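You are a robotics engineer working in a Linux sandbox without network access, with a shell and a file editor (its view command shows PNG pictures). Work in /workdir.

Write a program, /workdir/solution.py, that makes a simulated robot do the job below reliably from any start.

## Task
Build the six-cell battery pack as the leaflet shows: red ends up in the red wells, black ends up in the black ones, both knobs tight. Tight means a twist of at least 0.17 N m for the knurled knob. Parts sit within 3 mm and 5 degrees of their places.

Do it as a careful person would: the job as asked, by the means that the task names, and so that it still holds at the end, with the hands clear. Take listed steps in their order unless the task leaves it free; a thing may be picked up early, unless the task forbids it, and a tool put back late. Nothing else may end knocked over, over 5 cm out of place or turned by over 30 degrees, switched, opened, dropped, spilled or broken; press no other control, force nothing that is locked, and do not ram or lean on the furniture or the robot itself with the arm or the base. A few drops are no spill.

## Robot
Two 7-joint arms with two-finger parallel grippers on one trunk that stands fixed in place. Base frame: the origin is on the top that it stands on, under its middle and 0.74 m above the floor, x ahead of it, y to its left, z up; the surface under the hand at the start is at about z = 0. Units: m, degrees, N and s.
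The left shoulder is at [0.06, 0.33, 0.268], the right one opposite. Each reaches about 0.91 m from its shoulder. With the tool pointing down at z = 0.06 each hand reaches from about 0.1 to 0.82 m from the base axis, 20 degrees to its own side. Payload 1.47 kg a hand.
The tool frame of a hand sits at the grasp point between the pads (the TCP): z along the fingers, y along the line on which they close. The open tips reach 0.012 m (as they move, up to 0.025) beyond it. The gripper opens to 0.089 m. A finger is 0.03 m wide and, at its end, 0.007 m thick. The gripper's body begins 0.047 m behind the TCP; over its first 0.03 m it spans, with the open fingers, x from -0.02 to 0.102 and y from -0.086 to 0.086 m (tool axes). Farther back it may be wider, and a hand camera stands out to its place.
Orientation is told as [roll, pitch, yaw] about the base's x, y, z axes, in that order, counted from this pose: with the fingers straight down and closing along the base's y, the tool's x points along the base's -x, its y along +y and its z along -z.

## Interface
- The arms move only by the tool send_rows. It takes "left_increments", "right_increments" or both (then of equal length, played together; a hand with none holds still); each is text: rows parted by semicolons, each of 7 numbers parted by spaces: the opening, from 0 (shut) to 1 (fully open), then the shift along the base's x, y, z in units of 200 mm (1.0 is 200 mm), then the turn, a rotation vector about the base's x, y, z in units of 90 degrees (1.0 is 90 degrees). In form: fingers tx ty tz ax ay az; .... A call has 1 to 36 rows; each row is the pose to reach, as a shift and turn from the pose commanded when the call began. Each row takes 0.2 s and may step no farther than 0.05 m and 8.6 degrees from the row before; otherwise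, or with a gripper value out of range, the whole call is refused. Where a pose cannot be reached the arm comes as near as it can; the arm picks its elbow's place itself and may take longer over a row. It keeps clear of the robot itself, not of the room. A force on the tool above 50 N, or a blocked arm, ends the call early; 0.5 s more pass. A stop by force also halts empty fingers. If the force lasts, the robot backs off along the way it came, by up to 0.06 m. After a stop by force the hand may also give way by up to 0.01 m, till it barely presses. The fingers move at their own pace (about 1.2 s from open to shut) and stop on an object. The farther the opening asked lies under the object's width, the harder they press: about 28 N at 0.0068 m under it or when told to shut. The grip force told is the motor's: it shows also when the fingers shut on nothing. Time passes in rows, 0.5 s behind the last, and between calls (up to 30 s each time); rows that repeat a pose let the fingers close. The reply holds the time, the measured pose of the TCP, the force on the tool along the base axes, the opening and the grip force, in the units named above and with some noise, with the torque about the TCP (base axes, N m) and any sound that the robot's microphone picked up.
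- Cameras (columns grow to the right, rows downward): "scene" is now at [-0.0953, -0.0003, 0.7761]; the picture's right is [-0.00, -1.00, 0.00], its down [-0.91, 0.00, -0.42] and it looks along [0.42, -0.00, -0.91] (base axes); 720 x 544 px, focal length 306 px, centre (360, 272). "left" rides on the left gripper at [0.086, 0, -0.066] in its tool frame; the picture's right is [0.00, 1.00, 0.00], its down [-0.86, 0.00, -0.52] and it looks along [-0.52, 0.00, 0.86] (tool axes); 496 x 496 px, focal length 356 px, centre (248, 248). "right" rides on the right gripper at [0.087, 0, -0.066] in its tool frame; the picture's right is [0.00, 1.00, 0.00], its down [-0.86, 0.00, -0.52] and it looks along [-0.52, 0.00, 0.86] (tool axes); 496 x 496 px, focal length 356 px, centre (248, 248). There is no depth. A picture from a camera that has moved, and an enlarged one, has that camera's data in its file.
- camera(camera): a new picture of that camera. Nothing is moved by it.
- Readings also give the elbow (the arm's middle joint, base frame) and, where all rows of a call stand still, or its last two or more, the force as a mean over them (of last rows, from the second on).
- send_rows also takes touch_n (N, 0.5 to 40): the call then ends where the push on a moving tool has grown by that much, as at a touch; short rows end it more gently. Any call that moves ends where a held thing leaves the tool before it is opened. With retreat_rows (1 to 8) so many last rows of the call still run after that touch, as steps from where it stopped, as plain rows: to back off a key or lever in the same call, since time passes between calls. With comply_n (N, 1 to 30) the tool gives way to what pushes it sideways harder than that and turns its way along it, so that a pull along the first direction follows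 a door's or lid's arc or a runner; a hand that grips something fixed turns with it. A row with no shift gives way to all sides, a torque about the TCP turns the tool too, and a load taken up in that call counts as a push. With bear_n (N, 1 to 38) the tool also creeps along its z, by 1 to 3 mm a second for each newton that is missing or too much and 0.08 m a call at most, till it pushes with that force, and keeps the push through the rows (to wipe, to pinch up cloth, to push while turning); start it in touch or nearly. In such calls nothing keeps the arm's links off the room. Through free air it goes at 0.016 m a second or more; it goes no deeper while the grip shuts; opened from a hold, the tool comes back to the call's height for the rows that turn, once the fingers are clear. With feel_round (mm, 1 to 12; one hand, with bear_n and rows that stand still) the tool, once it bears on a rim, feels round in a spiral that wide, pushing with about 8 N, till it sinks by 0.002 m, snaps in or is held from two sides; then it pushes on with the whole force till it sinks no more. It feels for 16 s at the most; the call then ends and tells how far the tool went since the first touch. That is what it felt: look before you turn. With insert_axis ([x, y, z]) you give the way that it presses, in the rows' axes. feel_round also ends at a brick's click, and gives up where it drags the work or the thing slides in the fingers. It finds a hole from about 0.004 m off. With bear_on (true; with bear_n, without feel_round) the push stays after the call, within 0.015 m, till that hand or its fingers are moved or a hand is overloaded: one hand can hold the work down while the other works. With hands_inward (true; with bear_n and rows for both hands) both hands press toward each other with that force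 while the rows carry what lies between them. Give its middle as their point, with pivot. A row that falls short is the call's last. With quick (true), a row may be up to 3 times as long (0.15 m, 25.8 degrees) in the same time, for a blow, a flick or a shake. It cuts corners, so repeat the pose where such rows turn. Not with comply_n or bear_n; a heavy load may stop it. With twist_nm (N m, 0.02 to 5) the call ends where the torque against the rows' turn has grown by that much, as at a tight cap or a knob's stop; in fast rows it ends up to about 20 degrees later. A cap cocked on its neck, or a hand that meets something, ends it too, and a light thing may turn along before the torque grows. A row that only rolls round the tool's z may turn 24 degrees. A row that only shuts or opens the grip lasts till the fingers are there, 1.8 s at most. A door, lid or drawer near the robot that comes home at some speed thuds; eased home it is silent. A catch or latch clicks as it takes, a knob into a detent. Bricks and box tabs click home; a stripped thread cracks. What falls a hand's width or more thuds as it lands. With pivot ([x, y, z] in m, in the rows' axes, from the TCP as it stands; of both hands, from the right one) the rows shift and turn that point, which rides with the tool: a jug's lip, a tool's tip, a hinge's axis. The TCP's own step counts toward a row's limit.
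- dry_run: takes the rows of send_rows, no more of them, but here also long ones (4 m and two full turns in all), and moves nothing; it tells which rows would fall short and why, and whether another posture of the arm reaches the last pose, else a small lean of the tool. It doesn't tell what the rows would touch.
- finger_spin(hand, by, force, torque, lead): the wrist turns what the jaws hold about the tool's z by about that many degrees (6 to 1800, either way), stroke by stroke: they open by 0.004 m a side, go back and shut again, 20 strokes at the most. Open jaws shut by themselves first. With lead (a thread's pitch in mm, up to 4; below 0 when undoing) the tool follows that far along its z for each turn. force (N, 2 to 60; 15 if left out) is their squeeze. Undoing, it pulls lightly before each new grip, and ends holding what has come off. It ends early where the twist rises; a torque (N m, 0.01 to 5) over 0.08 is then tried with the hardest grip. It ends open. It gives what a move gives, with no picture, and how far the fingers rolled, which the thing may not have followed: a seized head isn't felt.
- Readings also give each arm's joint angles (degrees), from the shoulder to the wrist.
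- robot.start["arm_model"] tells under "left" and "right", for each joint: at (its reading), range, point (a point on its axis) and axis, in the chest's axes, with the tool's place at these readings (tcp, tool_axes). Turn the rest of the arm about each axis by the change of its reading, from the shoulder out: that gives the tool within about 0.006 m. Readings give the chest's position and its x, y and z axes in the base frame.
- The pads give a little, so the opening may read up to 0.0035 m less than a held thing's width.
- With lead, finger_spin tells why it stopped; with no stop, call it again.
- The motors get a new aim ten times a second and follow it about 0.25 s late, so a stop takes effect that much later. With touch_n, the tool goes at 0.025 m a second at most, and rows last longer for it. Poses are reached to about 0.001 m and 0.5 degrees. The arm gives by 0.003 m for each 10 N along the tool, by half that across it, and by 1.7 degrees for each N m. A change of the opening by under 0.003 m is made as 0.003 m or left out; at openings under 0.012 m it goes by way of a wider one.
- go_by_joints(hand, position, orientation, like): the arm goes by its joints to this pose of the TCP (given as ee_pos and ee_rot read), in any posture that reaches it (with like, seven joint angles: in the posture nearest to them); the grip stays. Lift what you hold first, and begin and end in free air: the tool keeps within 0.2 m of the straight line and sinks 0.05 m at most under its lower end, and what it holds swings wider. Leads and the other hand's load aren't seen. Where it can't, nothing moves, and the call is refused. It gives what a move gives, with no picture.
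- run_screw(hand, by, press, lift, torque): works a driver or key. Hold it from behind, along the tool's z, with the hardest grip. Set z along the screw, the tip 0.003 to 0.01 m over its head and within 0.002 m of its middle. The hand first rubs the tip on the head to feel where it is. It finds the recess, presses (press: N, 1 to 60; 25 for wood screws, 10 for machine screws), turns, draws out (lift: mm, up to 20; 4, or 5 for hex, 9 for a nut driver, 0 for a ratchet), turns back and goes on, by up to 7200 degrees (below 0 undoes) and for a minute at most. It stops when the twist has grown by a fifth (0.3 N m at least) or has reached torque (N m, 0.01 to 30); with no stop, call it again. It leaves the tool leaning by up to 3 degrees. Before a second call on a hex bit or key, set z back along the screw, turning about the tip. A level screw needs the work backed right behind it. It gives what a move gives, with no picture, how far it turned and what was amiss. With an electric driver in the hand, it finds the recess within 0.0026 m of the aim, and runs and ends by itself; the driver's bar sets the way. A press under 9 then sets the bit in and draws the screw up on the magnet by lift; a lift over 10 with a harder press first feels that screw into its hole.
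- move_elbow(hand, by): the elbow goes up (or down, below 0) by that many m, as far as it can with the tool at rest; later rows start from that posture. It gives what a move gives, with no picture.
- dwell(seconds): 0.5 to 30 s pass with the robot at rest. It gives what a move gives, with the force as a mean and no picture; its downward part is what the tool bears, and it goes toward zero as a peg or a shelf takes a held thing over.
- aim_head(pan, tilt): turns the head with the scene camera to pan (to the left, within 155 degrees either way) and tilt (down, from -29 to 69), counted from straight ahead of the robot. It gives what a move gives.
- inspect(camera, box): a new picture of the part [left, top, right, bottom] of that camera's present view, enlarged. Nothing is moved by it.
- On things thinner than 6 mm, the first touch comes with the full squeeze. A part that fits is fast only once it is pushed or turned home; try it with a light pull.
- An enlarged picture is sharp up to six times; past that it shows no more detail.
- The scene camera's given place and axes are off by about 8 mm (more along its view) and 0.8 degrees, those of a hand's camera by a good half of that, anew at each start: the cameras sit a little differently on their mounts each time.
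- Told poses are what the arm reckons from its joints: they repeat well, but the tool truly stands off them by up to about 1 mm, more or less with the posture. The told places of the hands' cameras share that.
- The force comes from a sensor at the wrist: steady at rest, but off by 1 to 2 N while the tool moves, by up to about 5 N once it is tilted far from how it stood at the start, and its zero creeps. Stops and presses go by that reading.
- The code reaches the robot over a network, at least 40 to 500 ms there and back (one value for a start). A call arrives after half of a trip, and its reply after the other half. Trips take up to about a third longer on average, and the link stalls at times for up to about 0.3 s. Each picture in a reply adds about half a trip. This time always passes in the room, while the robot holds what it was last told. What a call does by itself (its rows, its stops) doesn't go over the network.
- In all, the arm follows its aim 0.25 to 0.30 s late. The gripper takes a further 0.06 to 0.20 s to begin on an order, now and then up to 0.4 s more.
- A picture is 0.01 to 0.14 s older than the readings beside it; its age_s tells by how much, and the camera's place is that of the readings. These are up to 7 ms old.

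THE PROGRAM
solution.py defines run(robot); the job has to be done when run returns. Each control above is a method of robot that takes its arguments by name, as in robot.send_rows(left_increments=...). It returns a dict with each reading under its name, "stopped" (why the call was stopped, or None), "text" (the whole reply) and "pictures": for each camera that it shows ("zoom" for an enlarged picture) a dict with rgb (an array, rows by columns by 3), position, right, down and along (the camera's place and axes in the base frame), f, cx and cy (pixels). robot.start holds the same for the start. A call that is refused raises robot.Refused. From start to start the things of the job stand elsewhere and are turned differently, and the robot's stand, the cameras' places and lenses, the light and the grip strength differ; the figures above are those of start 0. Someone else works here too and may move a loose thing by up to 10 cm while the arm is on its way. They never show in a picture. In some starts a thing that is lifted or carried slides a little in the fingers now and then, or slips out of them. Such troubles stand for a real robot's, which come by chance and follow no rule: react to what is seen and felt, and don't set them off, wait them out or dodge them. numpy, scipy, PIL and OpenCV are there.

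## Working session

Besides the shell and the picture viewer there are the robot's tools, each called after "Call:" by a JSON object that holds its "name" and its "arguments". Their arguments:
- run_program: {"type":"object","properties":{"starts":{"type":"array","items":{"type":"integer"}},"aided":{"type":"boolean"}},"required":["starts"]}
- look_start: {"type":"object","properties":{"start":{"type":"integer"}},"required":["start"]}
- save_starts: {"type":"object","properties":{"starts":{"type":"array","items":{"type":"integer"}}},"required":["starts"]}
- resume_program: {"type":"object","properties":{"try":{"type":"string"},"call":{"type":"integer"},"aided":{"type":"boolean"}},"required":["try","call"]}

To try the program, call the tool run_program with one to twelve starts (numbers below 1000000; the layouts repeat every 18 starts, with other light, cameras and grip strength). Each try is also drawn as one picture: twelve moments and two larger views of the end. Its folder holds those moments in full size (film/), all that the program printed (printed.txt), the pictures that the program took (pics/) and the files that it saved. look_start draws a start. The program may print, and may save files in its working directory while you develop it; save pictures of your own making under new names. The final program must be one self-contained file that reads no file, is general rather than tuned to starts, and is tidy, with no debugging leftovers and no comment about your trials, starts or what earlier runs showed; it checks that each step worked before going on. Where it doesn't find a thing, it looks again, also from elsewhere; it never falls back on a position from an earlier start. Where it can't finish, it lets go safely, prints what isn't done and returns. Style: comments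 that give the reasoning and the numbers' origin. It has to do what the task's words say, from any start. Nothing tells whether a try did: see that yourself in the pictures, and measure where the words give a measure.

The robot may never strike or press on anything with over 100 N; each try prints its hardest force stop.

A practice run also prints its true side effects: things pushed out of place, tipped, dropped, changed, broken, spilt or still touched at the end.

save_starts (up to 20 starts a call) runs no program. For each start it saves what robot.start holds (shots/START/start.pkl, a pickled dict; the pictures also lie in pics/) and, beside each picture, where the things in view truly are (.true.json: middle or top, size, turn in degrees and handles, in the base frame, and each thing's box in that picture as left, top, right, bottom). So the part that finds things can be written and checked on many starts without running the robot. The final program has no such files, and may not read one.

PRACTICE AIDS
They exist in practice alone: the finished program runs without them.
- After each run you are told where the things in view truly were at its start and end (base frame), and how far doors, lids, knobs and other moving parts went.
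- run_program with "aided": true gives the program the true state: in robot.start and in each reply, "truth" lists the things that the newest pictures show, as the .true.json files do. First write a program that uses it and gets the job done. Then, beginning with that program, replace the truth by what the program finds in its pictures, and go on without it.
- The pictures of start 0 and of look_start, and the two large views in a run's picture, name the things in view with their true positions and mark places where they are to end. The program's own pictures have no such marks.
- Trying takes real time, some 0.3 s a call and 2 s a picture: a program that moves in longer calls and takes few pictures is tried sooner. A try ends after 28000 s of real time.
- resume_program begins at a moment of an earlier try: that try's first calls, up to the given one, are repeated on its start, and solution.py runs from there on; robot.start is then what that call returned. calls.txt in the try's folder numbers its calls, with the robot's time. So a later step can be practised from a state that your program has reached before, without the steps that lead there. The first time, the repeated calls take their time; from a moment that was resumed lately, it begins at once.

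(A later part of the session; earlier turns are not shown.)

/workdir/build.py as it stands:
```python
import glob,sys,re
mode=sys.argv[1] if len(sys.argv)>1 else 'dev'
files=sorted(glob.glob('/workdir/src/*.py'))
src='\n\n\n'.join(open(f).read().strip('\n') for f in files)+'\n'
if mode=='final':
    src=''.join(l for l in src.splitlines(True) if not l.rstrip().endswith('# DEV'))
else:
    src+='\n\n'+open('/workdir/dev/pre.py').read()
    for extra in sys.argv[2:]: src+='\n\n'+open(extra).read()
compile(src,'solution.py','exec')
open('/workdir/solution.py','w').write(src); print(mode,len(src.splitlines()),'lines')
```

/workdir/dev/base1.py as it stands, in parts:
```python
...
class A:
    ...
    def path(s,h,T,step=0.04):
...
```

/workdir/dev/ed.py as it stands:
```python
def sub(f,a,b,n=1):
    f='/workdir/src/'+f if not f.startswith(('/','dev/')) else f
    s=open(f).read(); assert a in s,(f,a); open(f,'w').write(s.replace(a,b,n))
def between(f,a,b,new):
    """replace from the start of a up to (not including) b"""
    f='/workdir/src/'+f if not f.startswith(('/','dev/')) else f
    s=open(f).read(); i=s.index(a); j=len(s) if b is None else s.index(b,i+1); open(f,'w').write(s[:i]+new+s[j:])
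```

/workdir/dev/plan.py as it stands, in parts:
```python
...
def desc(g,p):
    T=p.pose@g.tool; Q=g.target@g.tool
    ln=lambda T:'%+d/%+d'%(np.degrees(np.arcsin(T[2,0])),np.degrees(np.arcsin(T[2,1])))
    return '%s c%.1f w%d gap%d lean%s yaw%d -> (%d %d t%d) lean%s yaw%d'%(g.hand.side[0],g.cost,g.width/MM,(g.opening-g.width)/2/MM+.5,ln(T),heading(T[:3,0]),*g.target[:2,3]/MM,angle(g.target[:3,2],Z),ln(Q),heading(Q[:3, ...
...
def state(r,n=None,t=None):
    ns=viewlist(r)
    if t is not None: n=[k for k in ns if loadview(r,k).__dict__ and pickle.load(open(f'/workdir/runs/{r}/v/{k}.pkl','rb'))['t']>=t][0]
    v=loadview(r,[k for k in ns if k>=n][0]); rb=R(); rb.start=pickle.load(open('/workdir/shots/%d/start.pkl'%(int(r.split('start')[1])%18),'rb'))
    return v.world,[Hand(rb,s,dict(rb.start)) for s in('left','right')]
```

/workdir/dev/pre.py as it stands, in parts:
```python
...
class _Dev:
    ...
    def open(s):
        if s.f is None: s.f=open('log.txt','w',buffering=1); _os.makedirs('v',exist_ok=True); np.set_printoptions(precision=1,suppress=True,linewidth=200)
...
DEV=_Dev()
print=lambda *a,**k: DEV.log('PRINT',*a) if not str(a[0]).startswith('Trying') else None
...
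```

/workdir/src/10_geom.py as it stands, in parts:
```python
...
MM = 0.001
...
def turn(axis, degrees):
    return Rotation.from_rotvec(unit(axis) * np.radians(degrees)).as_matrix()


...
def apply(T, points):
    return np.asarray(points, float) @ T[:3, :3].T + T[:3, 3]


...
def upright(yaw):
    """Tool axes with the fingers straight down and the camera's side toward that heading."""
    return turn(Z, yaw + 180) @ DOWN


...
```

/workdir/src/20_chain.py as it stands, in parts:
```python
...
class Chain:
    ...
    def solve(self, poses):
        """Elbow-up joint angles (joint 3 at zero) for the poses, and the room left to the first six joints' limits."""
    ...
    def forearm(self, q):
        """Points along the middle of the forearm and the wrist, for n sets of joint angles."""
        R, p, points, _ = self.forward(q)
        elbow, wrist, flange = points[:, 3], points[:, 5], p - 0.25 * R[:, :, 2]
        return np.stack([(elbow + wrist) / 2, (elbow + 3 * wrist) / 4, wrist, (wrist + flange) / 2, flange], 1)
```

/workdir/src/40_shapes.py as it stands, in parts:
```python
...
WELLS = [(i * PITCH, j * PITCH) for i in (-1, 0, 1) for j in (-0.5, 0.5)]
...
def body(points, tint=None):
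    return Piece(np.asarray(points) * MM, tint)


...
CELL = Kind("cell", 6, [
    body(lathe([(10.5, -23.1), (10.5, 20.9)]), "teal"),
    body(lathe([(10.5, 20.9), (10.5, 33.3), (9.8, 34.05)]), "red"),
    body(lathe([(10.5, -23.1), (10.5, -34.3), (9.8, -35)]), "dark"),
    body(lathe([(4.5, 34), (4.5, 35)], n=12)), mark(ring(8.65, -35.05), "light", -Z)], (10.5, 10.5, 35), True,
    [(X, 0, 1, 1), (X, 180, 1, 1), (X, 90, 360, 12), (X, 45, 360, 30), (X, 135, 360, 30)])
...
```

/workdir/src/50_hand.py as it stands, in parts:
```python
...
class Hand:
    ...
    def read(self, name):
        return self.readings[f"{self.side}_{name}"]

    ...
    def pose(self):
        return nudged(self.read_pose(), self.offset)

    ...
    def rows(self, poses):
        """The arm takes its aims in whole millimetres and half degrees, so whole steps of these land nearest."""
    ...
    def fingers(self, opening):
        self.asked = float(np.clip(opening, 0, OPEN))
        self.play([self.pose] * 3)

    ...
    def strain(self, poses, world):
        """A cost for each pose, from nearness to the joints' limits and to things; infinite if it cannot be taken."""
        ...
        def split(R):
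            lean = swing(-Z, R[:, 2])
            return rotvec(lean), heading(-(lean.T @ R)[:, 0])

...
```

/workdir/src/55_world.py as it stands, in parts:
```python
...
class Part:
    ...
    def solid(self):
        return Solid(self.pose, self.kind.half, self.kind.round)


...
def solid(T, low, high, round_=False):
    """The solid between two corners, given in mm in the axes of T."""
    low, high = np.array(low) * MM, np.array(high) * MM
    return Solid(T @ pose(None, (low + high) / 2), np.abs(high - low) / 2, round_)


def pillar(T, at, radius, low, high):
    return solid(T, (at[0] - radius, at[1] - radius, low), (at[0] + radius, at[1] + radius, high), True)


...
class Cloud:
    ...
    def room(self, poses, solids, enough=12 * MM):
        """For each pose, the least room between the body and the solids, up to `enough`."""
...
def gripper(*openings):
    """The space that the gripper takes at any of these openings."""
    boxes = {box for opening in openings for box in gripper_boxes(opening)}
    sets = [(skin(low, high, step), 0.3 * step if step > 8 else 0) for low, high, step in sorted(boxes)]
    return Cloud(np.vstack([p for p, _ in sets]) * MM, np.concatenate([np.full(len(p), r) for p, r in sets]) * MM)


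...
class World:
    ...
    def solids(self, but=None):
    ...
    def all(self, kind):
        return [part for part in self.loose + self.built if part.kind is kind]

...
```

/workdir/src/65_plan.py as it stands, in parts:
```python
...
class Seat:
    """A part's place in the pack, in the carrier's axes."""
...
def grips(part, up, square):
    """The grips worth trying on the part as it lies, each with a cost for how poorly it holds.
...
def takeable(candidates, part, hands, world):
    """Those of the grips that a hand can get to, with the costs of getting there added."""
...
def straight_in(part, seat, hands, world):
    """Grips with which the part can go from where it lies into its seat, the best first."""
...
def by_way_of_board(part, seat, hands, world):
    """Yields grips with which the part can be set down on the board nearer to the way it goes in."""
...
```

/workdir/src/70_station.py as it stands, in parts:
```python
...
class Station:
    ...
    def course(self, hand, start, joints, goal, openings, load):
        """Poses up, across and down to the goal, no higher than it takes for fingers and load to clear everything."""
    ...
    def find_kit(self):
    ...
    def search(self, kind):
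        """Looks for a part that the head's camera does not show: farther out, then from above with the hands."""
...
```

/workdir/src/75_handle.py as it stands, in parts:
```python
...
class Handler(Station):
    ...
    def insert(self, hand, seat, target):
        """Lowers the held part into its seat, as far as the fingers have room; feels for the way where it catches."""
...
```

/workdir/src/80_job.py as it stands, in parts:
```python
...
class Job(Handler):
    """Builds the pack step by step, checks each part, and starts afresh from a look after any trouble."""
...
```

View /tmp/v.png

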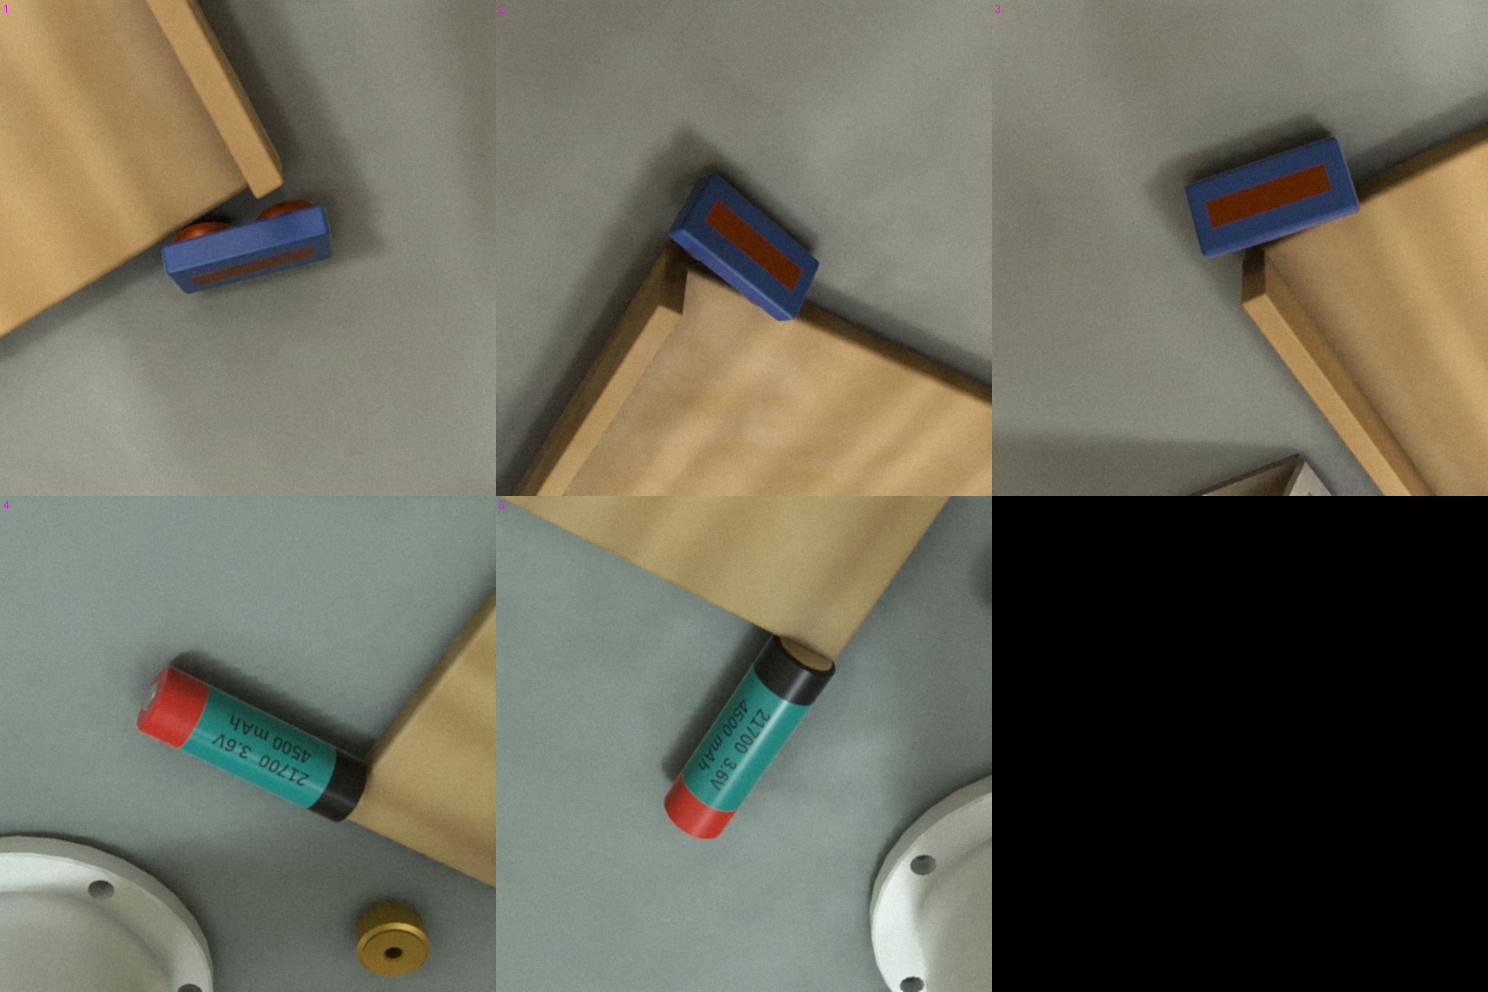

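```bash
cd /workdir; export OMP_NUM_THREADS=1; cat > dev/exp_body.py <<'EOF'
def run(robot):
    job=Job(robot); job.find_kit(); w=job.world
    rng=np.random.default_rng(int(abs(robot.start['left_ee_pos'][0])*1e4)); out=[]
    keep=w.solids()
    for hand in job.hands: 
        hand.asked=33*MM; hand.fingers(33*MM)
    while len(out)<450:
        hand=job.hands[rng.integers(2)]; own=rng.random()<0.6
        base=hand.chain.shoulder*[1,1 if own else -1,0]
        a=rng.uniform(-100,40)*np.sign(base[1]); r=rng.uniform(0.1,0.2)
        p=base+turn(Z,a)@X*r+Z*rng.uniform(0.025,0.06)
        R=turn(turn(Z,rng.uniform(0,360))@X,rng.uniform(0,65))@upright(rng.uniform(0,360))
        T=pose(R,p)
        if gripper(33*MM).room(T,keep[:1]+keep[7:10])[0]<1.2*MM: continue
        s,q=hand.strain(T[None],w)
        if not np.isfinite(s[0]): continue
        up,across,down=job.course(hand,hand.pose,hand.read("joint angles"),T,[33*MM],None)
        poses=up[-1:] + across[::-(len(across) // 12 + 1)][::-1] + down[::-(len(down) // 4 + 1)][::-1]
        t=robot.dry_run(**hand.rows(poses))['text']
        out.append((hand.side,own,T,q[0],s[0],len(poses),t,poses))
    _pickle.dump(out,open('body.pkl','wb'))
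EOF
python3 build.py dev dev/exp_body.py
```

```text
dev 2194 lines
```

Call:
{"name": "run_program", "arguments": {"starts": [7,25], "aided": true}}

```text
start 7: the program ran to its end; ended at 195 s after 460 calls; force stops 0; side effects: none; picture: runs/019_start7/film.png
truly, at the start (base frame, m): round cell middle [0.256, 0.181, 0.047], turned 35.0 degrees; round cell middle [0.189, 0.315, 0.01], turned 0.0 degrees; round cell middle [0.285, 0.115, 0.047], turned 10.0 degrees; round cell middle [0.355, 0.21, 0.047], turned 60.0 degrees; round cell middle [0.355, 0.15, 0.047], turned 110.0 degrees; round cell middle [0.377, -0.01, 0.047], turned 138.0 degrees; cell grid middle [0.38, -0.182, 0.019], turned -85.0 degrees; contact bridge middle [0.165, -0.16, 0.011], turned -6.0 degrees; contact bridge middle [0.239, -0.297, 0.018], turned -39.0 degrees; contact bridge middle [0.393, -0.304, 0.018], turned -19.0 degrees; pack cover middle [0.25, -0.18, 0.025], turned -90.0 degrees; knurled knob middle [0.14, 0.232, 0.007], turned -110.0 degrees; knurled knob middle [0.247, 0.102, 0.019], turned 6.0 degrees; pack leaflet middle [0.553, 0.006, 0.133], turned -93.0 degrees; pack kit board middle [0.3, -0.03, 0.017], turned -90.0 degrees; cell carrier middle [0.27, -0.023, 0.063], turned -90.0 degrees
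truly, at the end (base frame, m): round cell middle [0.256, 0.181, 0.047], turned 35.0 degrees; round cell middle [0.189, 0.315, 0.01], turned 0.0 degrees; round cell middle [0.285, 0.115, 0.047], turned 10.0 degrees; round cell middle [0.355, 0.21, 0.047], turned 60.0 degrees; round cell middle [0.355, 0.15, 0.047], turned 110.0 degrees; round cell middle [0.377, -0.01, 0.047], turned 138.0 degrees; cell grid middle [0.38, -0.182, 0.019], turned -85.0 degrees; contact bridge middle [0.165, -0.16, 0.011], turned -6.0 degrees; contact bridge middle [0.239, -0.297, 0.018], turned -39.0 degrees; contact bridge middle [0.393, -0.304, 0.018], turned -19.0 degrees; pack cover middle [0.25, -0.18, 0.025], turned -90.0 degrees; knurled knob middle [0.14, 0.232, 0.007], turned -110.0 degrees; knurled knob middle [0.247, 0.102, 0.019], turned 6.0 degrees; ball bearing middle [0.245, -0.66, 0.023], turned -90.0 degrees; brass spacer middle [0.34, -0.66, 0.024], turned -90.0 degrees; motor jig middle [0.28, -0.8, 0.043], turned -90.0 degrees

start 25: the program ran to its end; ended at 145 s after 460 calls; force stops 0; side effects: none; picture: runs/019_start25/film.png
truly, at the start (base frame, m): round cell middle [0.256, 0.181, 0.047], turned 35.0 degrees; round cell middle [0.189, 0.315, 0.01], turned 0.0 degrees; round cell middle [0.285, 0.115, 0.047], turned 10.0 degrees; round cell middle [0.355, 0.21, 0.047], turned 60.0 degrees; round cell middle [0.355, 0.15, 0.047], turned 110.0 degrees; round cell middle [0.377, -0.01, 0.047], turned 138.0 degrees; cell grid middle [0.38, -0.182, 0.019], turned -85.0 degrees; contact bridge middle [0.165, -0.16, 0.011], turned -6.0 degrees; contact bridge middle [0.239, -0.297, 0.018], turned -39.0 degrees; contact bridge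 middle [0.393, -0.304, 0.018], turned -19.0 degrees; pack cover middle [0.25, -0.18, 0.025], turned -90.0 degrees; knurled knob middle [0.14, 0.232, 0.007], turned -110.0 degrees; knurled knob middle [0.247, 0.102, 0.019], turned 6.0 degrees; pack leaflet middle [0.553, 0.005, 0.133], turned -93.0 degrees; cell carrier middle [0.27, -0.024, 0.063], turned -90.0 degrees; pack kit board middle [0.3, -0.03, 0.017], turned -90.0 degrees
truly, at the end (base frame, m): round cell middle [0.256, 0.181, 0.047], turned 35.0 degrees; round cell middle [0.189, 0.315, 0.01], turned 0.0 degrees; round cell middle [0.285, 0.115, 0.047], turned 10.0 degrees; round cell middle [0.355, 0.21, 0.047], turned 60.0 degrees; round cell middle [0.355, 0.15, 0.047], turned 110.0 degrees; round cell middle [0.377, -0.01, 0.047], turned 138.0 degrees; cell grid middle [0.38, -0.182, 0.019], turned -85.0 degrees; contact bridge middle [0.165, -0.16, 0.011], turned -6.0 degrees; contact bridge middle [0.239, -0.297, 0.018], turned -39.0 degrees; contact bridge middle [0.393, -0.304, 0.018], turned -19.0 degrees; pack cover middle [0.25, -0.18, 0.025], turned -90.0 degrees; knurled knob middle [0.14, 0.232, 0.007], turned -110.0 degrees; knurled knob middle [0.247, 0.102, 0.019], turned 6.0 degrees; ball bearing middle [0.245, -0.66, 0.023], turned -90.0 degrees; brass spacer middle [0.34, -0.66, 0.024], turned -90.0 degrees; motor jig middle [0.28, -0.8, 0.043], turned -90.0 degrees
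```

```bash
cd /workdir; export OMP_NUM_THREADS=1; cat > /tmp/b1.py <<'EOF'
import sys; sys.path.insert(0,'/workdir/dev')
from plan import *
import collections
D=[d for r in ('019_start7','019_start25') for d in pickle.load(open(f'/workdir/runs/{r}/body.pkl','rb'))]
w,hands=state('018_start25',102); H={h.side:h for h in hands}
G=gripper(33*MM); rows=[]
for side,own,T,q,s,n,t,poses in D:
    h=H[side]; base=h.chain.shoulder*[1,1 if own else -1,0]
    P=apply(T,G.points); d=np.linalg.norm((P-base)[:,:2],axis=1); k=d.argmin()
    arm=h.chain.forearm(q[None])[0]; da=np.linalg.norm((arm-base)[:,:2],axis=1).min()
    ok='every row' in t
    m=re.search(r'fall short: row ([\d, ]+) \(row \d+: ([^;]*);',t)
    why='' if ok else (m[2] if m else t[:80]); last=ok or (m and int(m[1].split(',')[-1])==n)
    rows.append((own,ok,why,last,d.min()*1e3,P[k,2]*1e3,da*1e3,s,G.points[k]*1e3,q))
print(collections.Counter((r[0],r[2],bool(r[3])) for r in rows))
for own in (True,False):
    print('own',own)
    for lo in range(65,160,5):
        sel=[r for r in rows if r[0]==own and lo<=r[4]<lo+5]
        print(lo,len(sel),'ok',sum(r[1] for r in sel),'body/other',sum('meet' in r[2] and bool(r[3]) for r in sel))
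pickle.dump(rows,open('/tmp/rows.pkl','wb'))
EOF
python3 /tmp/b1.py
```

```text
Counter({(True, '', True): 428, (False, '', True): 226, (False, 'the arm would meet the other arm', True): 109, (False, 'the arm would meet the other arm', False): 52, (True, "the arm would meet the robot's body", True): 48, (True, "the arm would meet the robot's body", False): 17, (False, "the arm would meet the robot's body", True): 6, (False, 'the arm is stretched', False): 5, (False, 'joint 7 at its end (1 is at the shoulder)', False): 3, (False, 'joint 7 at its end (1 is at the shoulder)', True): 3, (False, 'the arm is stretched', True): 2, (False, 'joint 1 at its end (1 is at the shoulder)', True): 1})
own True
65 1 ok 0 body/other 1
70 21 ok 3 body/other 16
75 25 ok 8 body/other 15
80 23 ok 12 body/other 8
85 26 ok 24 body/other 1
90 21 ok 19 body/other 0
95 35 ok 30 body/other 2
100 23 ok 22 body/other 1
105 27 ok 25 body/other 2
110 27 ok 25 body/other 1
115 27 ok 26 body/other 0
120 36 ok 35 body/other 0
125 38 ok 37 body/other 1
130 33 ok 32 body/other 0
135 18 ok 18 body/other 0
140 31 ok 31 body/other 0
145 23 ok 23 body/other 0
150 21 ok 21 body/other 0
155 19 ok 19 body/other 0
own False
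65 0 ok 0 body/other 0
70 8 ok 0 body/other 7
75 16 ok 0 body/other 16
80 20 ok 3 body/other 9
85 33 ok 6 body/other 11
90 27 ok 13 body/other 12
95 29 ok 17 body/other 9
100 32 ok 8 body/other 17
105 35 ok 13 body/other 15
110 28 ok 19 body/other 7
115 25 ok 11 body/other 5
120 31 ok 23 body/other 3
125 18 ok 13 body/other 2
130 26 ok 24 body/other 1
135 21 ok 20 body/other 0
140 16 ok 14 body/other 1
145 9 ok 9 body/other 0
150 10 ok 10 body/other 0
155 14 ok 14 body/other 0
```

```bash
cd /workdir; export OMP_NUM_THREADS=1; cat > /tmp/b2.py <<'EOF'
import pickle,numpy as np
np.set_printoptions(precision=0,suppress=True,linewidth=200)
rows=pickle.load(open('/tmp/rows.pkl','rb'))
print('own failures with d>84')
for r in rows:
    if r[0] and not r[1] and r[4]>84: print(r[3],'d%.0f z%.0f arm%.0f s%.1f'%r[4:8],r[8],r[9])
print('own ok with d<82')
for r in rows:
    if r[0] and r[1] and r[4]<82: print(r[3],'d%.0f z%.0f arm%.0f s%.1f'%r[4:8],r[8],r[9])
import matplotlib; matplotlib.use('Agg'); import matplotlib.pyplot as plt
f,a=plt.subplots(1,3,figsize=(16,6))
for own,ax in zip((True,False),a):
    S=[r for r in rows if r[0]==own]
    ax.scatter([r[4] for r in S],[r[6] for r in S],c=['g' if r[1] else 'r' if r[3] else 'orange' for r in S],s=12); ax.set_xlim(60,170)
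a[2].scatter([r[4] for r in S],[r[5] for r in S],c=['g' if r[1] else 'r' if r[3] else 'orange' for r in S],s=12); a[2].set_xlim(60,170)
plt.tight_layout(); plt.savefig('/tmp/v.png')
EOF
rm -f /tmp/v.png; python3 /tmp/b2.py 2>&1 | tail -50
```

```text
own failures with d>84
False d92 z36 arm108 s1.1 [102.  13. -47.] [144.  -6.   0. 170. -47.  62. -67.]
True d99 z123 arm178 s1.0 [102.  13. -47.] [ 131.    9.    0.  156.  -34.   71. -144.]
False d134 z63 arm113 s0.9 [-20. -54. -47.] [137.  -6.   0. 168. -44.  64.  31.]
False d117 z91 arm145 s0.8 [-44. -18. -60.] [127.   2.   0. 163. -28.  65.  77.]
False d124 z49 arm139 s10.5 [ 12. -58. -30.] [-13.   1.   0. 164.  40.  62. 173.]
True d111 z79 arm150 s13.6 [ 12.  58. -60.] [127.   8.   0. 165. -49.  68. 176.]
False d98 z56 arm180 s13.5 [12. 16. 25.] [ 70.   5.   0. 153.   0.  76. 175.]
True d88 z81 arm115 s2.0 [-12. -58. -60.] [158.  -1.   0. 171. -45.  67. 160.]
True d84 z140 arm124 s13.6 [102.  13. -47.] [ 10.  -3.   0. 166.  25.  63. 173.]
False d93 z161 arm137 s2.2 [102.  13. -47.] [ 74.  -5.   0. 159.   6.  69. 162.]
True d105 z89 arm185 s0.6 [102. -13. -47.] [ 131.    9.    0.  154.  -25.   71. -106.]
True d126 z17 arm101 s1.2 [-16.  24.  22.] [116. -10.   0. 168. -29.  60.  43.]
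True d96 z89 arm132 s0.9 [102. -13. -47.] [126.  -4.   0. 162. -26.  68. -97.]
True d101 z122 arm112 s1.5 [ -30.  -54. -117.] [152.  -0.   0. 173. -57.  67. 127.]
False d99 z45 arm211 s1.1 [-5. 24. 25.] [ 77.  14.   0. 148.  -9.  77. 126.]
False d98 z84 arm95 s1.2 [-12. -58. -30.] [117. -10.   0. 170. -30.  59. 118.]
False d110 z89 arm136 s1.0 [-44.  18. -60.] [119.   1.   0. 165. -33.  68.  92.]
False d87 z54 arm214 s1.0 [-12.  24.  25.] [ 78.  15.   0. 148.  -6.  78.  86.]
True d110 z19 arm81 s1.9 [-16. -24.  22.] [108. -14.   0. 172. -22.  54.  -0.]
own ok with d<82
True d76 z39 arm109 s0.8 [-16.  24.  22.] [ 55.  -9.   0. 166.  13.  66.  -9.]
True d79 z51 arm78 s1.1 [-16. -24.  22.] [ 53. -18.   0. 169.  -5.  66.  -7.]
True d77 z40 arm151 s0.7 [102.  13. -47.] [-25.   6.   0. 164.  45.  71.  69.]
True d81 z69 arm129 s1.0 [-44.  18. -60.] [-78.   3.   0. 169.  34.  67. -67.]
True d76 z84 arm83 s1.7 [-12. -58. -30.] [-52. -13.   0. 172.  20.  59.  41.]
True d80 z50 arm81 s1.2 [ -8. -30.  18.] [ 16. -16.   0. 169.  12.  64.  30.]
True d81 z134 arm114 s0.9 [102.  13. -47.] [  30.   -8.    0.  165.   -9.   63. -141.]
True d81 z12 arm92 s1.4 [-16. -24.  22.] [ 22. -10.   0. 171.  21.  63. -62.]
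True d77 z57 arm133 s0.8 [102. -13. -47.] [ 53.   0.   0. 166. -43.  67. -81.]
True d75 z141 arm77 s1.6 [102. -13. -47.] [ -35.  -17.    0.  170.    1.   61. -152.]
True d76 z89 arm81 s2.0 [-12. -58. -30.] [ -85.  -13.    0.  172.   32.   67. -141.]
True d77 z65 arm175 s0.5 [-16.  24.  22.] [  10.    8.    0.  157.   18.   77. -100.]
True d74 z133 arm102 s1.1 [102. -13. -47.] [   4.  -11.    0.  166.  -13.   61. -147.]
True d76 z140 arm113 s2.1 [102. -13. -47.] [  58.   -9.    0.  165.   -4.   61. -162.]
True d81 z159 arm134 s4.7 [102. -13. -47.] [-74.  -3.   0. 162.  23.  70. 170.]
True d75 z136 arm97 s1.6 [102.  13. -47.] [  27.  -10.    0.  169.  -34.   65. -155.]
Traceback (most recent call last):
  File "/tmp/b2.py", line 10, in <module>
    import matplotlib; matplotlib.use('Agg'); import matplotlib.pyplot as plt
    ^^^^^^^^^^^^^^^^^
ModuleNotFoundError: No module named 'matplotlib'
```

```bash
cd /workdir; export OMP_NUM_THREADS=1; python3 - <<'EOF'
import sys; sys.path.insert(0,'/workdir/dev')
from ed import *
between('55_world.py','               solid(base, (-90, -40, 0)','        out += [pillar(B, at, 14.3','''               # The head's mast and the arms' feet, with the 17 mm that the robot itself keeps free round them.
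               solid(base, (-105, -55, 0), (70, 55, 700))]
        out += [pillar(base, p / MM, 80, 0, 340) for p in self.shoulders]
''')
EOF
cat > /tmp/p1.py <<'EOF'
import sys; sys.path.insert(0,'/workdir/dev')
from plan import *
w,hands=state('018_start25',102)
p=[p for p in w.all(CELL) if 45<p.tilt<135][0]
for flip in (False,True):
    seat=Seat('c',CELL,WELLS[1],13,22,flip)
    t=time.process_time(); print(DEV.P(p.pose))
    print(' direct',[desc(g,p) for g in straight_in(p,seat,hands,w)[:3]])
    for g in itertools.islice(by_way_of_board(p,seat,hands,w),30): print('   ',desc(g,p), ((p.pose@g.tool)[:3,3]*1e3).round(), g.hand.chain.solve(p.pose@g.tool)[0][0].round())
    print(time.process_time()-t)
T=takeable(grips(p,1,False),p,hands[:1],w)
print(len(T))
for g in T[:20]: print('%.1f'%g.cost,((p.pose@g.tool)[:3,3]*1e3).round(),(p.pose@g.tool)[:3,2].round(2), g.hand.chain.solve(p.pose@g.tool)[0][0].round())
EOF
python3 /tmp/p1.py
```

```text
(189.3 316.0 9.7|y179.8 t89.6)
 direct []
    l c21.7 w21 gap3 lean+59/+0 yaw-90 -> (350 29 t0) lean-29/+0 yaw-88 [189. 356.  28.] [ -59.   12.    0.  160.   29.   67. -175.]
    l c23.5 w21 gap3 lean+69/+0 yaw-90 -> (350 9 t0) lean-19/+0 yaw-58 [189. 351.  27.] [ -61.   22.    0.  154.   28.   73. -178.]
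    l c21.8 w21 gap3 lean+59/+0 yaw-90 -> (350 29 t0) lean-29/+0 yaw-88 [189. 358.  29.] [ -59.   11.    0.  160.   29.   68. -175.]
    l c22.7 w21 gap3 lean+69/+0 yaw-90 -> (350 29 t0) lean-19/+0 yaw-58 [189. 353.  28.] [ -61.   22.    0.  153.   28.   74. -178.]
    l c22.2 w21 gap3 lean+59/+0 yaw-90 -> (350 29 t0) lean-29/+0 yaw-88 [189. 360.  30.] [ -59.   11.    0.  160.   29.   68. -175.]
    l c23.2 w21 gap3 lean+69/+0 yaw-90 -> (350 29 t0) lean-19/+0 yaw-58 [189. 355.  28.] [ -61.   22.    0.  153.   28.   74. -178.]
    l c18.8 w21 gap3 lean+49/+0 yaw-90 -> (350 9 t0) lean-39/+0 yaw61 [189. 359.  31.] [ -55.   -1.    0.  167.   30.   62. -171.]
    l c23.1 w21 gap6 lean+59/+0 yaw-90 -> (350 29 t0) lean-29/+0 yaw-88 [189. 362.  31.] [ -59.   11.    0.  159.   28.   68. -175.]
    r c15.2 w21 gap6 lean+50/+0 yaw89 -> (331 -290 t101) lean+37/+0 yaw91 [189. 294.  28.] [  79.   38.    0.  105.  146.   15. -154.]
    l c17.8 w21 gap6 lean+50/+0 yaw89 -> (350 9 t101) lean+37/+0 yaw-88 [189. 294.  28.] [ 56.   1.   0. 166. -29.  61. 172.]
    r c15.9 w21 gap6 lean+50/+0 yaw89 -> (331 -290 t101) lean+37/+0 yaw91 [189. 285.  29.] [  78.   36.    0.  108.  147.   16. -155.]
    l c18.8 w21 gap6 lean+50/+0 yaw89 -> (350 -10 t101) lean+37/+0 yaw-118 [189. 285.  29.] [ 58.   2.   0. 164. -28.  62. 172.]
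    r c14.6 w21 gap6 lean+50/+0 yaw89 -> (331 -290 t101) lean+37/+0 yaw91 [189. 292.  30.] [  79.   37.    0.  106.  146.   15. -154.]
    l c16.9 w21 gap6 lean+50/+0 yaw89 -> (350 9 t101) lean+37/+0 yaw-88 [189. 292.  30.] [ 57.   1.   0. 165. -29.  62. 171.]
    r c15.4 w21 gap6 lean+50/+0 yaw89 -> (331 -290 t113) lean+25/+0 yaw91 [189. 294.  28.] [  79.   38.    0.  105.  146.   15. -154.]
    l c18.0 w21 gap6 lean+50/+0 yaw89 -> (350 -10 t113) lean+25/+0 yaw-118 [189. 294.  28.] [ 56.   1.   0. 166. -29.  61. 172.]
    r c15.6 w21 gap6 lean+50/+0 yaw89 -> (331 -290 t89) lean+49/+0 yaw91 [189. 292.  30.] [  79.   37.    0.  106.  146.   15. -154.]
    r c17.7 w21 gap3 lean+50/+0 yaw89 -> (331 -290 t101) lean+37/+0 yaw91 [189. 300.  30.] [  79.   39.    0.  104.  145.   14. -153.]
    l c18.5 w21 gap6 lean+50/+0 yaw89 -> (331 -290 t89) lean+49/+0 yaw-58 [189. 292.  30.] [ 57.   1.   0. 165. -29.  62. 171.]
    l c19.5 w21 gap3 lean+50/+0 yaw89 -> (350 9 t101) lean+37/+0 yaw-88 [189. 300.  30.] [ 55.  -0.   0. 167. -30.  61. 171.]
6.055406749
(189.3 316.0 9.7|y179.8 t89.6)
 direct []
    r c12.3 w21 gap6 lean+50/+0 yaw89 -> (331 -290 t180) lean-40/+0 yaw-61 [189. 292.  30.] [  79.   37.    0.  106.  146.   15. -154.]
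    r c13.0 w21 gap6 lean+59/+0 yaw89 -> (350 -30 t180) lean-30/+0 yaw58 [189. 294.  28.] [  76.   37.    0.  112.  156.   31. -166.]
    l c14.4 w21 gap6 lean+50/+0 yaw89 -> (370 29 t180) lean-40/+0 yaw-91 [189. 292.  30.] [ 57.   1.   0. 165. -29.  62. 171.]
    l c20.9 w21 gap6 lean+59/+0 yaw89 -> (350 29 t180) lean-30/+0 yaw-61 [189. 294.  28.] [ 60.  12.   0. 158. -28.  68. 175.]
    r c13.1 w21 gap6 lean+59/+0 yaw89 -> (350 -30 t180) lean-30/+0 yaw58 [189. 292.  29.] [  76.   37.    0.  113.  156.   31. -166.]
    r c15.4 w21 gap3 lean+50/+0 yaw89 -> (331 -290 t180) lean-40/+0 yaw-61 [189. 300.  30.] [  79.   39.    0.  104.  145.   14. -153.]
    l c17.2 w21 gap3 lean+50/+0 yaw89 -> (370 29 t180) lean-40/+0 yaw-91 [189. 300.  30.] [ 55.  -0.   0. 167. -30.  61. 171.]
    l c21.0 w21 gap6 lean+59/+0 yaw89 -> (350 29 t180) lean-30/+0 yaw-61 [189. 292.  29.] [ 60.  12.   0. 158. -28.  68. 175.]
    r c12.6 w21 gap6 lean+50/+0 yaw89 -> (331 -290 t180) lean-40/+0 yaw-61 [189. 291.  31.] [  79.   37.    0.  106.  146.   15. -154.]
    r c14.0 w21 gap3 lean+59/+0 yaw89 -> (331 -290 t180) lean-30/+0 yaw-61 [189. 300.  29.] [  76.   38.    0.  111.  156.   30. -166.]
    l c14.5 w21 gap6 lean+50/+0 yaw89 -> (370 29 t180) lean-40/+0 yaw-91 [189. 291.  31.] [ 57.   1.   0. 165. -28.  62. 171.]
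    l c22.0 w21 gap3 lean+59/+0 yaw89 -> (370 29 t180) lean-30/+0 yaw-91 [189. 300.  29.] [ 59.  12.   0. 160. -29.  68. 175.]
    r c13.5 w21 gap6 lean+59/+0 yaw89 -> (350 -30 t180) lean-30/+0 yaw58 [189. 290.  30.] [  76.   36.    0.  113.  156.   31. -166.]
    l c21.5 w21 gap6 lean+59/+0 yaw89 -> (350 29 t180) lean-30/+0 yaw-61 [189. 290.  30.] [ 61.  12.   0. 158. -27.  69. 175.]
    r c14.0 w21 gap6 lean+50/+0 yaw89 -> (331 -290 t180) lean-40/+0 yaw-61 [189. 289.  32.] [  79.   37.    0.  107.  146.   15. -154.]
    r c14.7 w21 gap6 lean+59/+0 yaw89 -> (350 -30 t180) lean-30/+0 yaw58 [189. 288.  31.] [  76.   36.    0.  114.  156.   31. -166.]
    l c15.6 w21 gap6 lean+50/+0 yaw89 -> (370 29 t180) lean-40/+0 yaw-91 [189. 289.  32.] [ 57.   0.   0. 165. -28.  63. 171.]
    l c22.6 w21 gap6 lean+59/+0 yaw89 -> (350 29 t180) lean-30/+0 yaw-61 [189. 288.  31.] [ 61.  12.   0. 158. -27.  69. 175.]
    r c15.2 w21 gap6 lean+59/+0 yaw89 -> (350 -30 t180) lean-30/+0 yaw58 [189. 297.  31.] [  76.   37.    0.  112.  156.   30. -166.]
    r c15.9 w21 gap3 lean+50/+0 yaw89 -> (331 -290 t180) lean-40/+0 yaw-61 [189. 297.  33.] [  79.   38.    0.  105.  145.   15. -153.]
    l c17.1 w21 gap3 lean+50/+0 yaw89 -> (370 29 t180) lean-40/+0 yaw-91 [189. 297.  33.] [ 56.  -1.   0. 166. -29.  62. 171.]
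    l c23.2 w21 gap6 lean+59/+0 yaw89 -> (350 29 t180) lean-30/+0 yaw-61 [189. 297.  31.] [ 60.  11.   0. 159. -28.  68. 175.]
    r c15.2 w21 gap6 lean+50/+0 yaw89 -> (331 -290 t101) lean+37/+0 yaw91 [189. 294.  28.] [  79.   38.    0.  105.  146.   15. -154.]
    l c17.8 w21 gap6 lean+50/+0 yaw89 -> (350 9 t101) lean+37/+0 yaw-88 [189. 294.  28.] [ 56.   1.   0. 166. -29.  61. 172.]
    r c15.9 w21 gap6 lean+50/+0 yaw89 -> (331 -290 t101) lean+37/+0 yaw91 [189. 285.  29.] [  78.   36.    0.  108.  147.   16. -155.]
    l c18.8 w21 gap6 lean+50/+0 yaw89 -> (350 -10 t101) lean+37/+0 yaw-118 [189. 285.  29.] [ 58.   2.   0. 164. -28.  62. 172.]
    r c14.6 w21 gap6 lean+50/+0 yaw89 -> (331 -290 t101) lean+37/+0 yaw91 [189. 292.  30.] [  79.   37.    0.  106.  146.   15. -154.]
    l c16.9 w21 gap6 lean+50/+0 yaw89 -> (350 9 t101) lean+37/+0 yaw-88 [189. 292.  30.] [ 57.   1.   0. 165. -29.  62. 171.]
    r c15.4 w21 gap6 lean+50/+0 yaw89 -> (331 -290 t113) lean+25/+0 yaw91 [189. 294.  28.] [  79.   38.    0.  105.  146.   15. -154.]
    l c18.0 w21 gap6 lean+50/+0 yaw89 -> (350 -10 t113) lean+25/+0 yaw-118 [189. 294.  28.] [ 56.   1.   0. 166. -29.  61. 172.]
8.142800047
29
11.3 [189. 292.  30.] [ 0.    0.77 -0.64] [ 57.   1.   0. 165. -29.  62. 171.]
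11.3 [189. 291.  31.] [ 0.    0.77 -0.64] [ 57.   1.   0. 165. -28.  62. 171.]
12.2 [189. 294.  28.] [ 0.    0.77 -0.64] [ 56.   1.   0. 166. -29.  61. 172.]
12.5 [189. 289.  32.] [ 0.    0.77 -0.64] [ 57.   0.   0. 165. -28.  63. 171.]
13.1 [189. 299.  31.] [ 0.    0.77 -0.64] [ 56.  -0.   0. 166. -29.  62. 171.]
13.2 [189. 285.  29.] [ 0.    0.77 -0.64] [ 58.   2.   0. 164. -28.  62. 172.]
13.8 [189. 297.  33.] [ 0.    0.77 -0.64] [ 56.  -1.   0. 166. -29.  62. 171.]
13.9 [189. 300.  30.] [ 0.    0.77 -0.64] [ 55.  -0.   0. 167. -30.  61. 171.]
14.3 [189. 282.  31.] [ 0.    0.77 -0.64] [ 58.   2.   0. 164. -27.  63. 171.]
15.8 [189. 359.  31.] [-0.   -0.77 -0.64] [ -55.   -1.    0.  167.   30.   62. -171.]
18.2 [189. 294.  28.] [ 0.    0.87 -0.5 ] [ 60.  12.   0. 158. -28.  68. 175.]
18.3 [189. 292.  29.] [ 0.    0.87 -0.5 ] [ 60.  12.   0. 158. -28.  68. 175.]
18.7 [189. 290.  30.] [ 0.    0.87 -0.5 ] [ 61.  12.   0. 158. -27.  69. 175.]
19.0 [189. 302.  28.] [ 0.    0.87 -0.5 ] [ 59.  12.   0. 160. -29.  67. 175.]
19.0 [189. 356.  28.] [-0.   -0.87 -0.5 ] [ -59.   12.    0.  160.   29.   67. -175.]
19.1 [189. 358.  29.] [-0.   -0.87 -0.5 ] [ -59.   11.    0.  160.   29.   68. -175.]
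19.2 [189. 300.  29.] [ 0.    0.87 -0.5 ] [ 59.  12.   0. 160. -29.  68. 175.]
19.5 [189. 360.  30.] [-0.   -0.87 -0.5 ] [ -59.   11.    0.  160.   29.   68. -175.]
19.6 [189. 298.  30.] [ 0.    0.87 -0.5 ] [ 60.  11.   0. 159. -28.  68. 175.]
19.9 [189. 288.  31.] [ 0.    0.87 -0.5 ] [ 61.  12.   0. 158. -27.  69. 175.]
```

```bash
cd /workdir; grep -B9 -m2 "TROUBLE the left arm was stopped on" runs/018_start25/log.txt | cut -c1-250; grep -c "arm was blocked" runs/01[4-8]*/log.txt | grep -v ":0"
```

```text
 805.6     .368 dry right hand would fall short: row 10, 11, 12, 13 (row 10: the arm would meet the other arm; short by 0.059 m and 15.0 degrees; another posture of the arm reaches the last pose)
 816.4     .371 l send_rows x25  (222.7 342.9 146.0|y-118.5 t145.4) op 0.0 g 18 F [-0.3  1.   0.3] M [-11.  -8.   9.] q [ -24  -25    8  156   10   84 -145] e0.56 
 818.1     .372 l send_rows x5  (212.9 281.5 120.7|y-150.2 t139.9) op 0.0 g 18 F [-0.7  0.8  0.3] M [ -9. -10.  11.] q [ -13  -21    8  159   18   80 -166] e0.56 
 821.6     .373 l send_rows x4 {'touch_n': 5} (213.1 280.2 59.7|y-149.7 t140.0) op 0.0 g 18 F [-0.5  0.5  0.4] M [ -4. -11.   7.] q [ -12   -9    9  161   19   66 -168] e0.57 
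 825.5     .374 l send_rows x16 {'touch_n': 3} (213.2 280.5 44.9|y-149.7 t140.0) op 0.0 g 18 F [-0.4  0.7  0.6] M [ -5. -11.   9.] q [ -12   -5    9  162   20   62 -169] e0.56 
 829.1     .375 l send_rows x14 {'touch_n': 10} (200.6 302.7 44.9|y-149.7 t140.0) op 0.0 g 18 F [-0.2  0.9  0.7] M [ -6. -10.   8.] q [ -15   -7    6  163   16   62 -171] e0.57 
 829.1 nudged [-12.5  21.7   0. ] [-0.2  0.9  0.7]
 830.6     .376 l send_rows x4  (200.8 302.4 64.8|y-149.7 t140.2) op 0.0 g 18 F [-0.6  0.6  0.1] M [ -7. -10.   8.] q [ -15  -12    6  163   15   68 -170] e0.57 
 834.7     .377 l send_rows x20  (220.0 263.9 193.6|y-83.7 t169.5) op 88.8 g 0 F [-0.6  0.5  0.5] M [ -8. -12.   3.] q [-21 -65  27 163  27  91 -98] e0.43 stopped in row 17 (left hand): the arm was blocked (arm near the robot's body) stops so far: 1
 834.7 TROUBLE the left arm was stopped on its way: stopped in row 17 (left hand): the arm was blocked (arm near the robot's body); the commanded pose is now the measured one
--
 972.9     .440 l send_rows x5  (212.2 282.3 121.0|y-150.6 t140.1) op 0.0 g 23 F [-0.9  0.9  0.3] M [ -8. -14.  12.] q [ -14  -21    8  159   18   80 -166] e0.56  stops so far: 1
 976.3     .441 l send_rows x4 {'touch_n': 5} (212.0 280.8 60.3|y-150.1 t140.3) op 0.0 g 23 F [-0.9  0.7  0.4] M [ -6. -14.  10.] q [ -13   -9    9  162   19   66 -168] e0.57  stops so far: 1
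 977.5     .442 l send_rows x2  (213.2 282.0 60.3|y-150.1 t140.3) op 0.0 g 22 F [-0.9  0.7  0.4] M [ -6. -15.  11.] q [ -13   -9    9  162   19   66 -168] e0.57  stops so far: 1
 978.6     .443 l send_rows x2  (211.8 281.8 60.4|y-150.1 t140.3) op 0.0 g 23 F [-1.1  0.8  0.2] M [ -8. -16.  12.] q [ -13   -9    9  162   19   66 -168] e0.57  stops so far: 1
 982.6     .444 l send_rows x16 {'touch_n': 3} (211.5 281.8 46.0|y-150.1 t140.3) op 0.0 g 23 F [-0.9  0.7  0.7] M [ -5. -17.  10.] q [ -13   -6    9  162   19   62 -169] e0.57  stops so far: 1
 986.1     .445 l send_rows x14 {'touch_n': 10} (199.4 303.7 45.5|y-150.1 t140.3) op 0.0 g 23 F [-0.8  0.5  0.5] M [ -3. -16.   8.] q [ -15   -8    6  164   16   63 -171] e0.56  stops so far: 1
 986.1 nudged [-12.5  21.7   0. ] [-0.8  0.5  0.5]
 987.7     .446 l send_rows x4  (199.5 303.9 65.5|y-150.1 t140.3) op 0.0 g 22 F [-0.8  0.7  0.2] M [ -8. -13.  10.] q [ -15  -12    6  163   15   68 -170] e0.56  stops so far: 1
 991.7     .447 l send_rows x20  (218.3 266.0 191.0|y-86.1 t168.6) op 88.8 g 0 F [-1.1  0.6  0.3] M [ -8. -17.   3.] q [ -22  -65   27  163   27   91 -101] e0.44 stopped in row 17 (left hand): the arm was blocked (arm near the robot's body) stops so 
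 991.7 TROUBLE the left arm was stopped on its way: stopped in row 17 (left hand): the arm was blocked (arm near the robot's body); the commanded pose is now the measured one
runs/018_start25/log.txt:10
```

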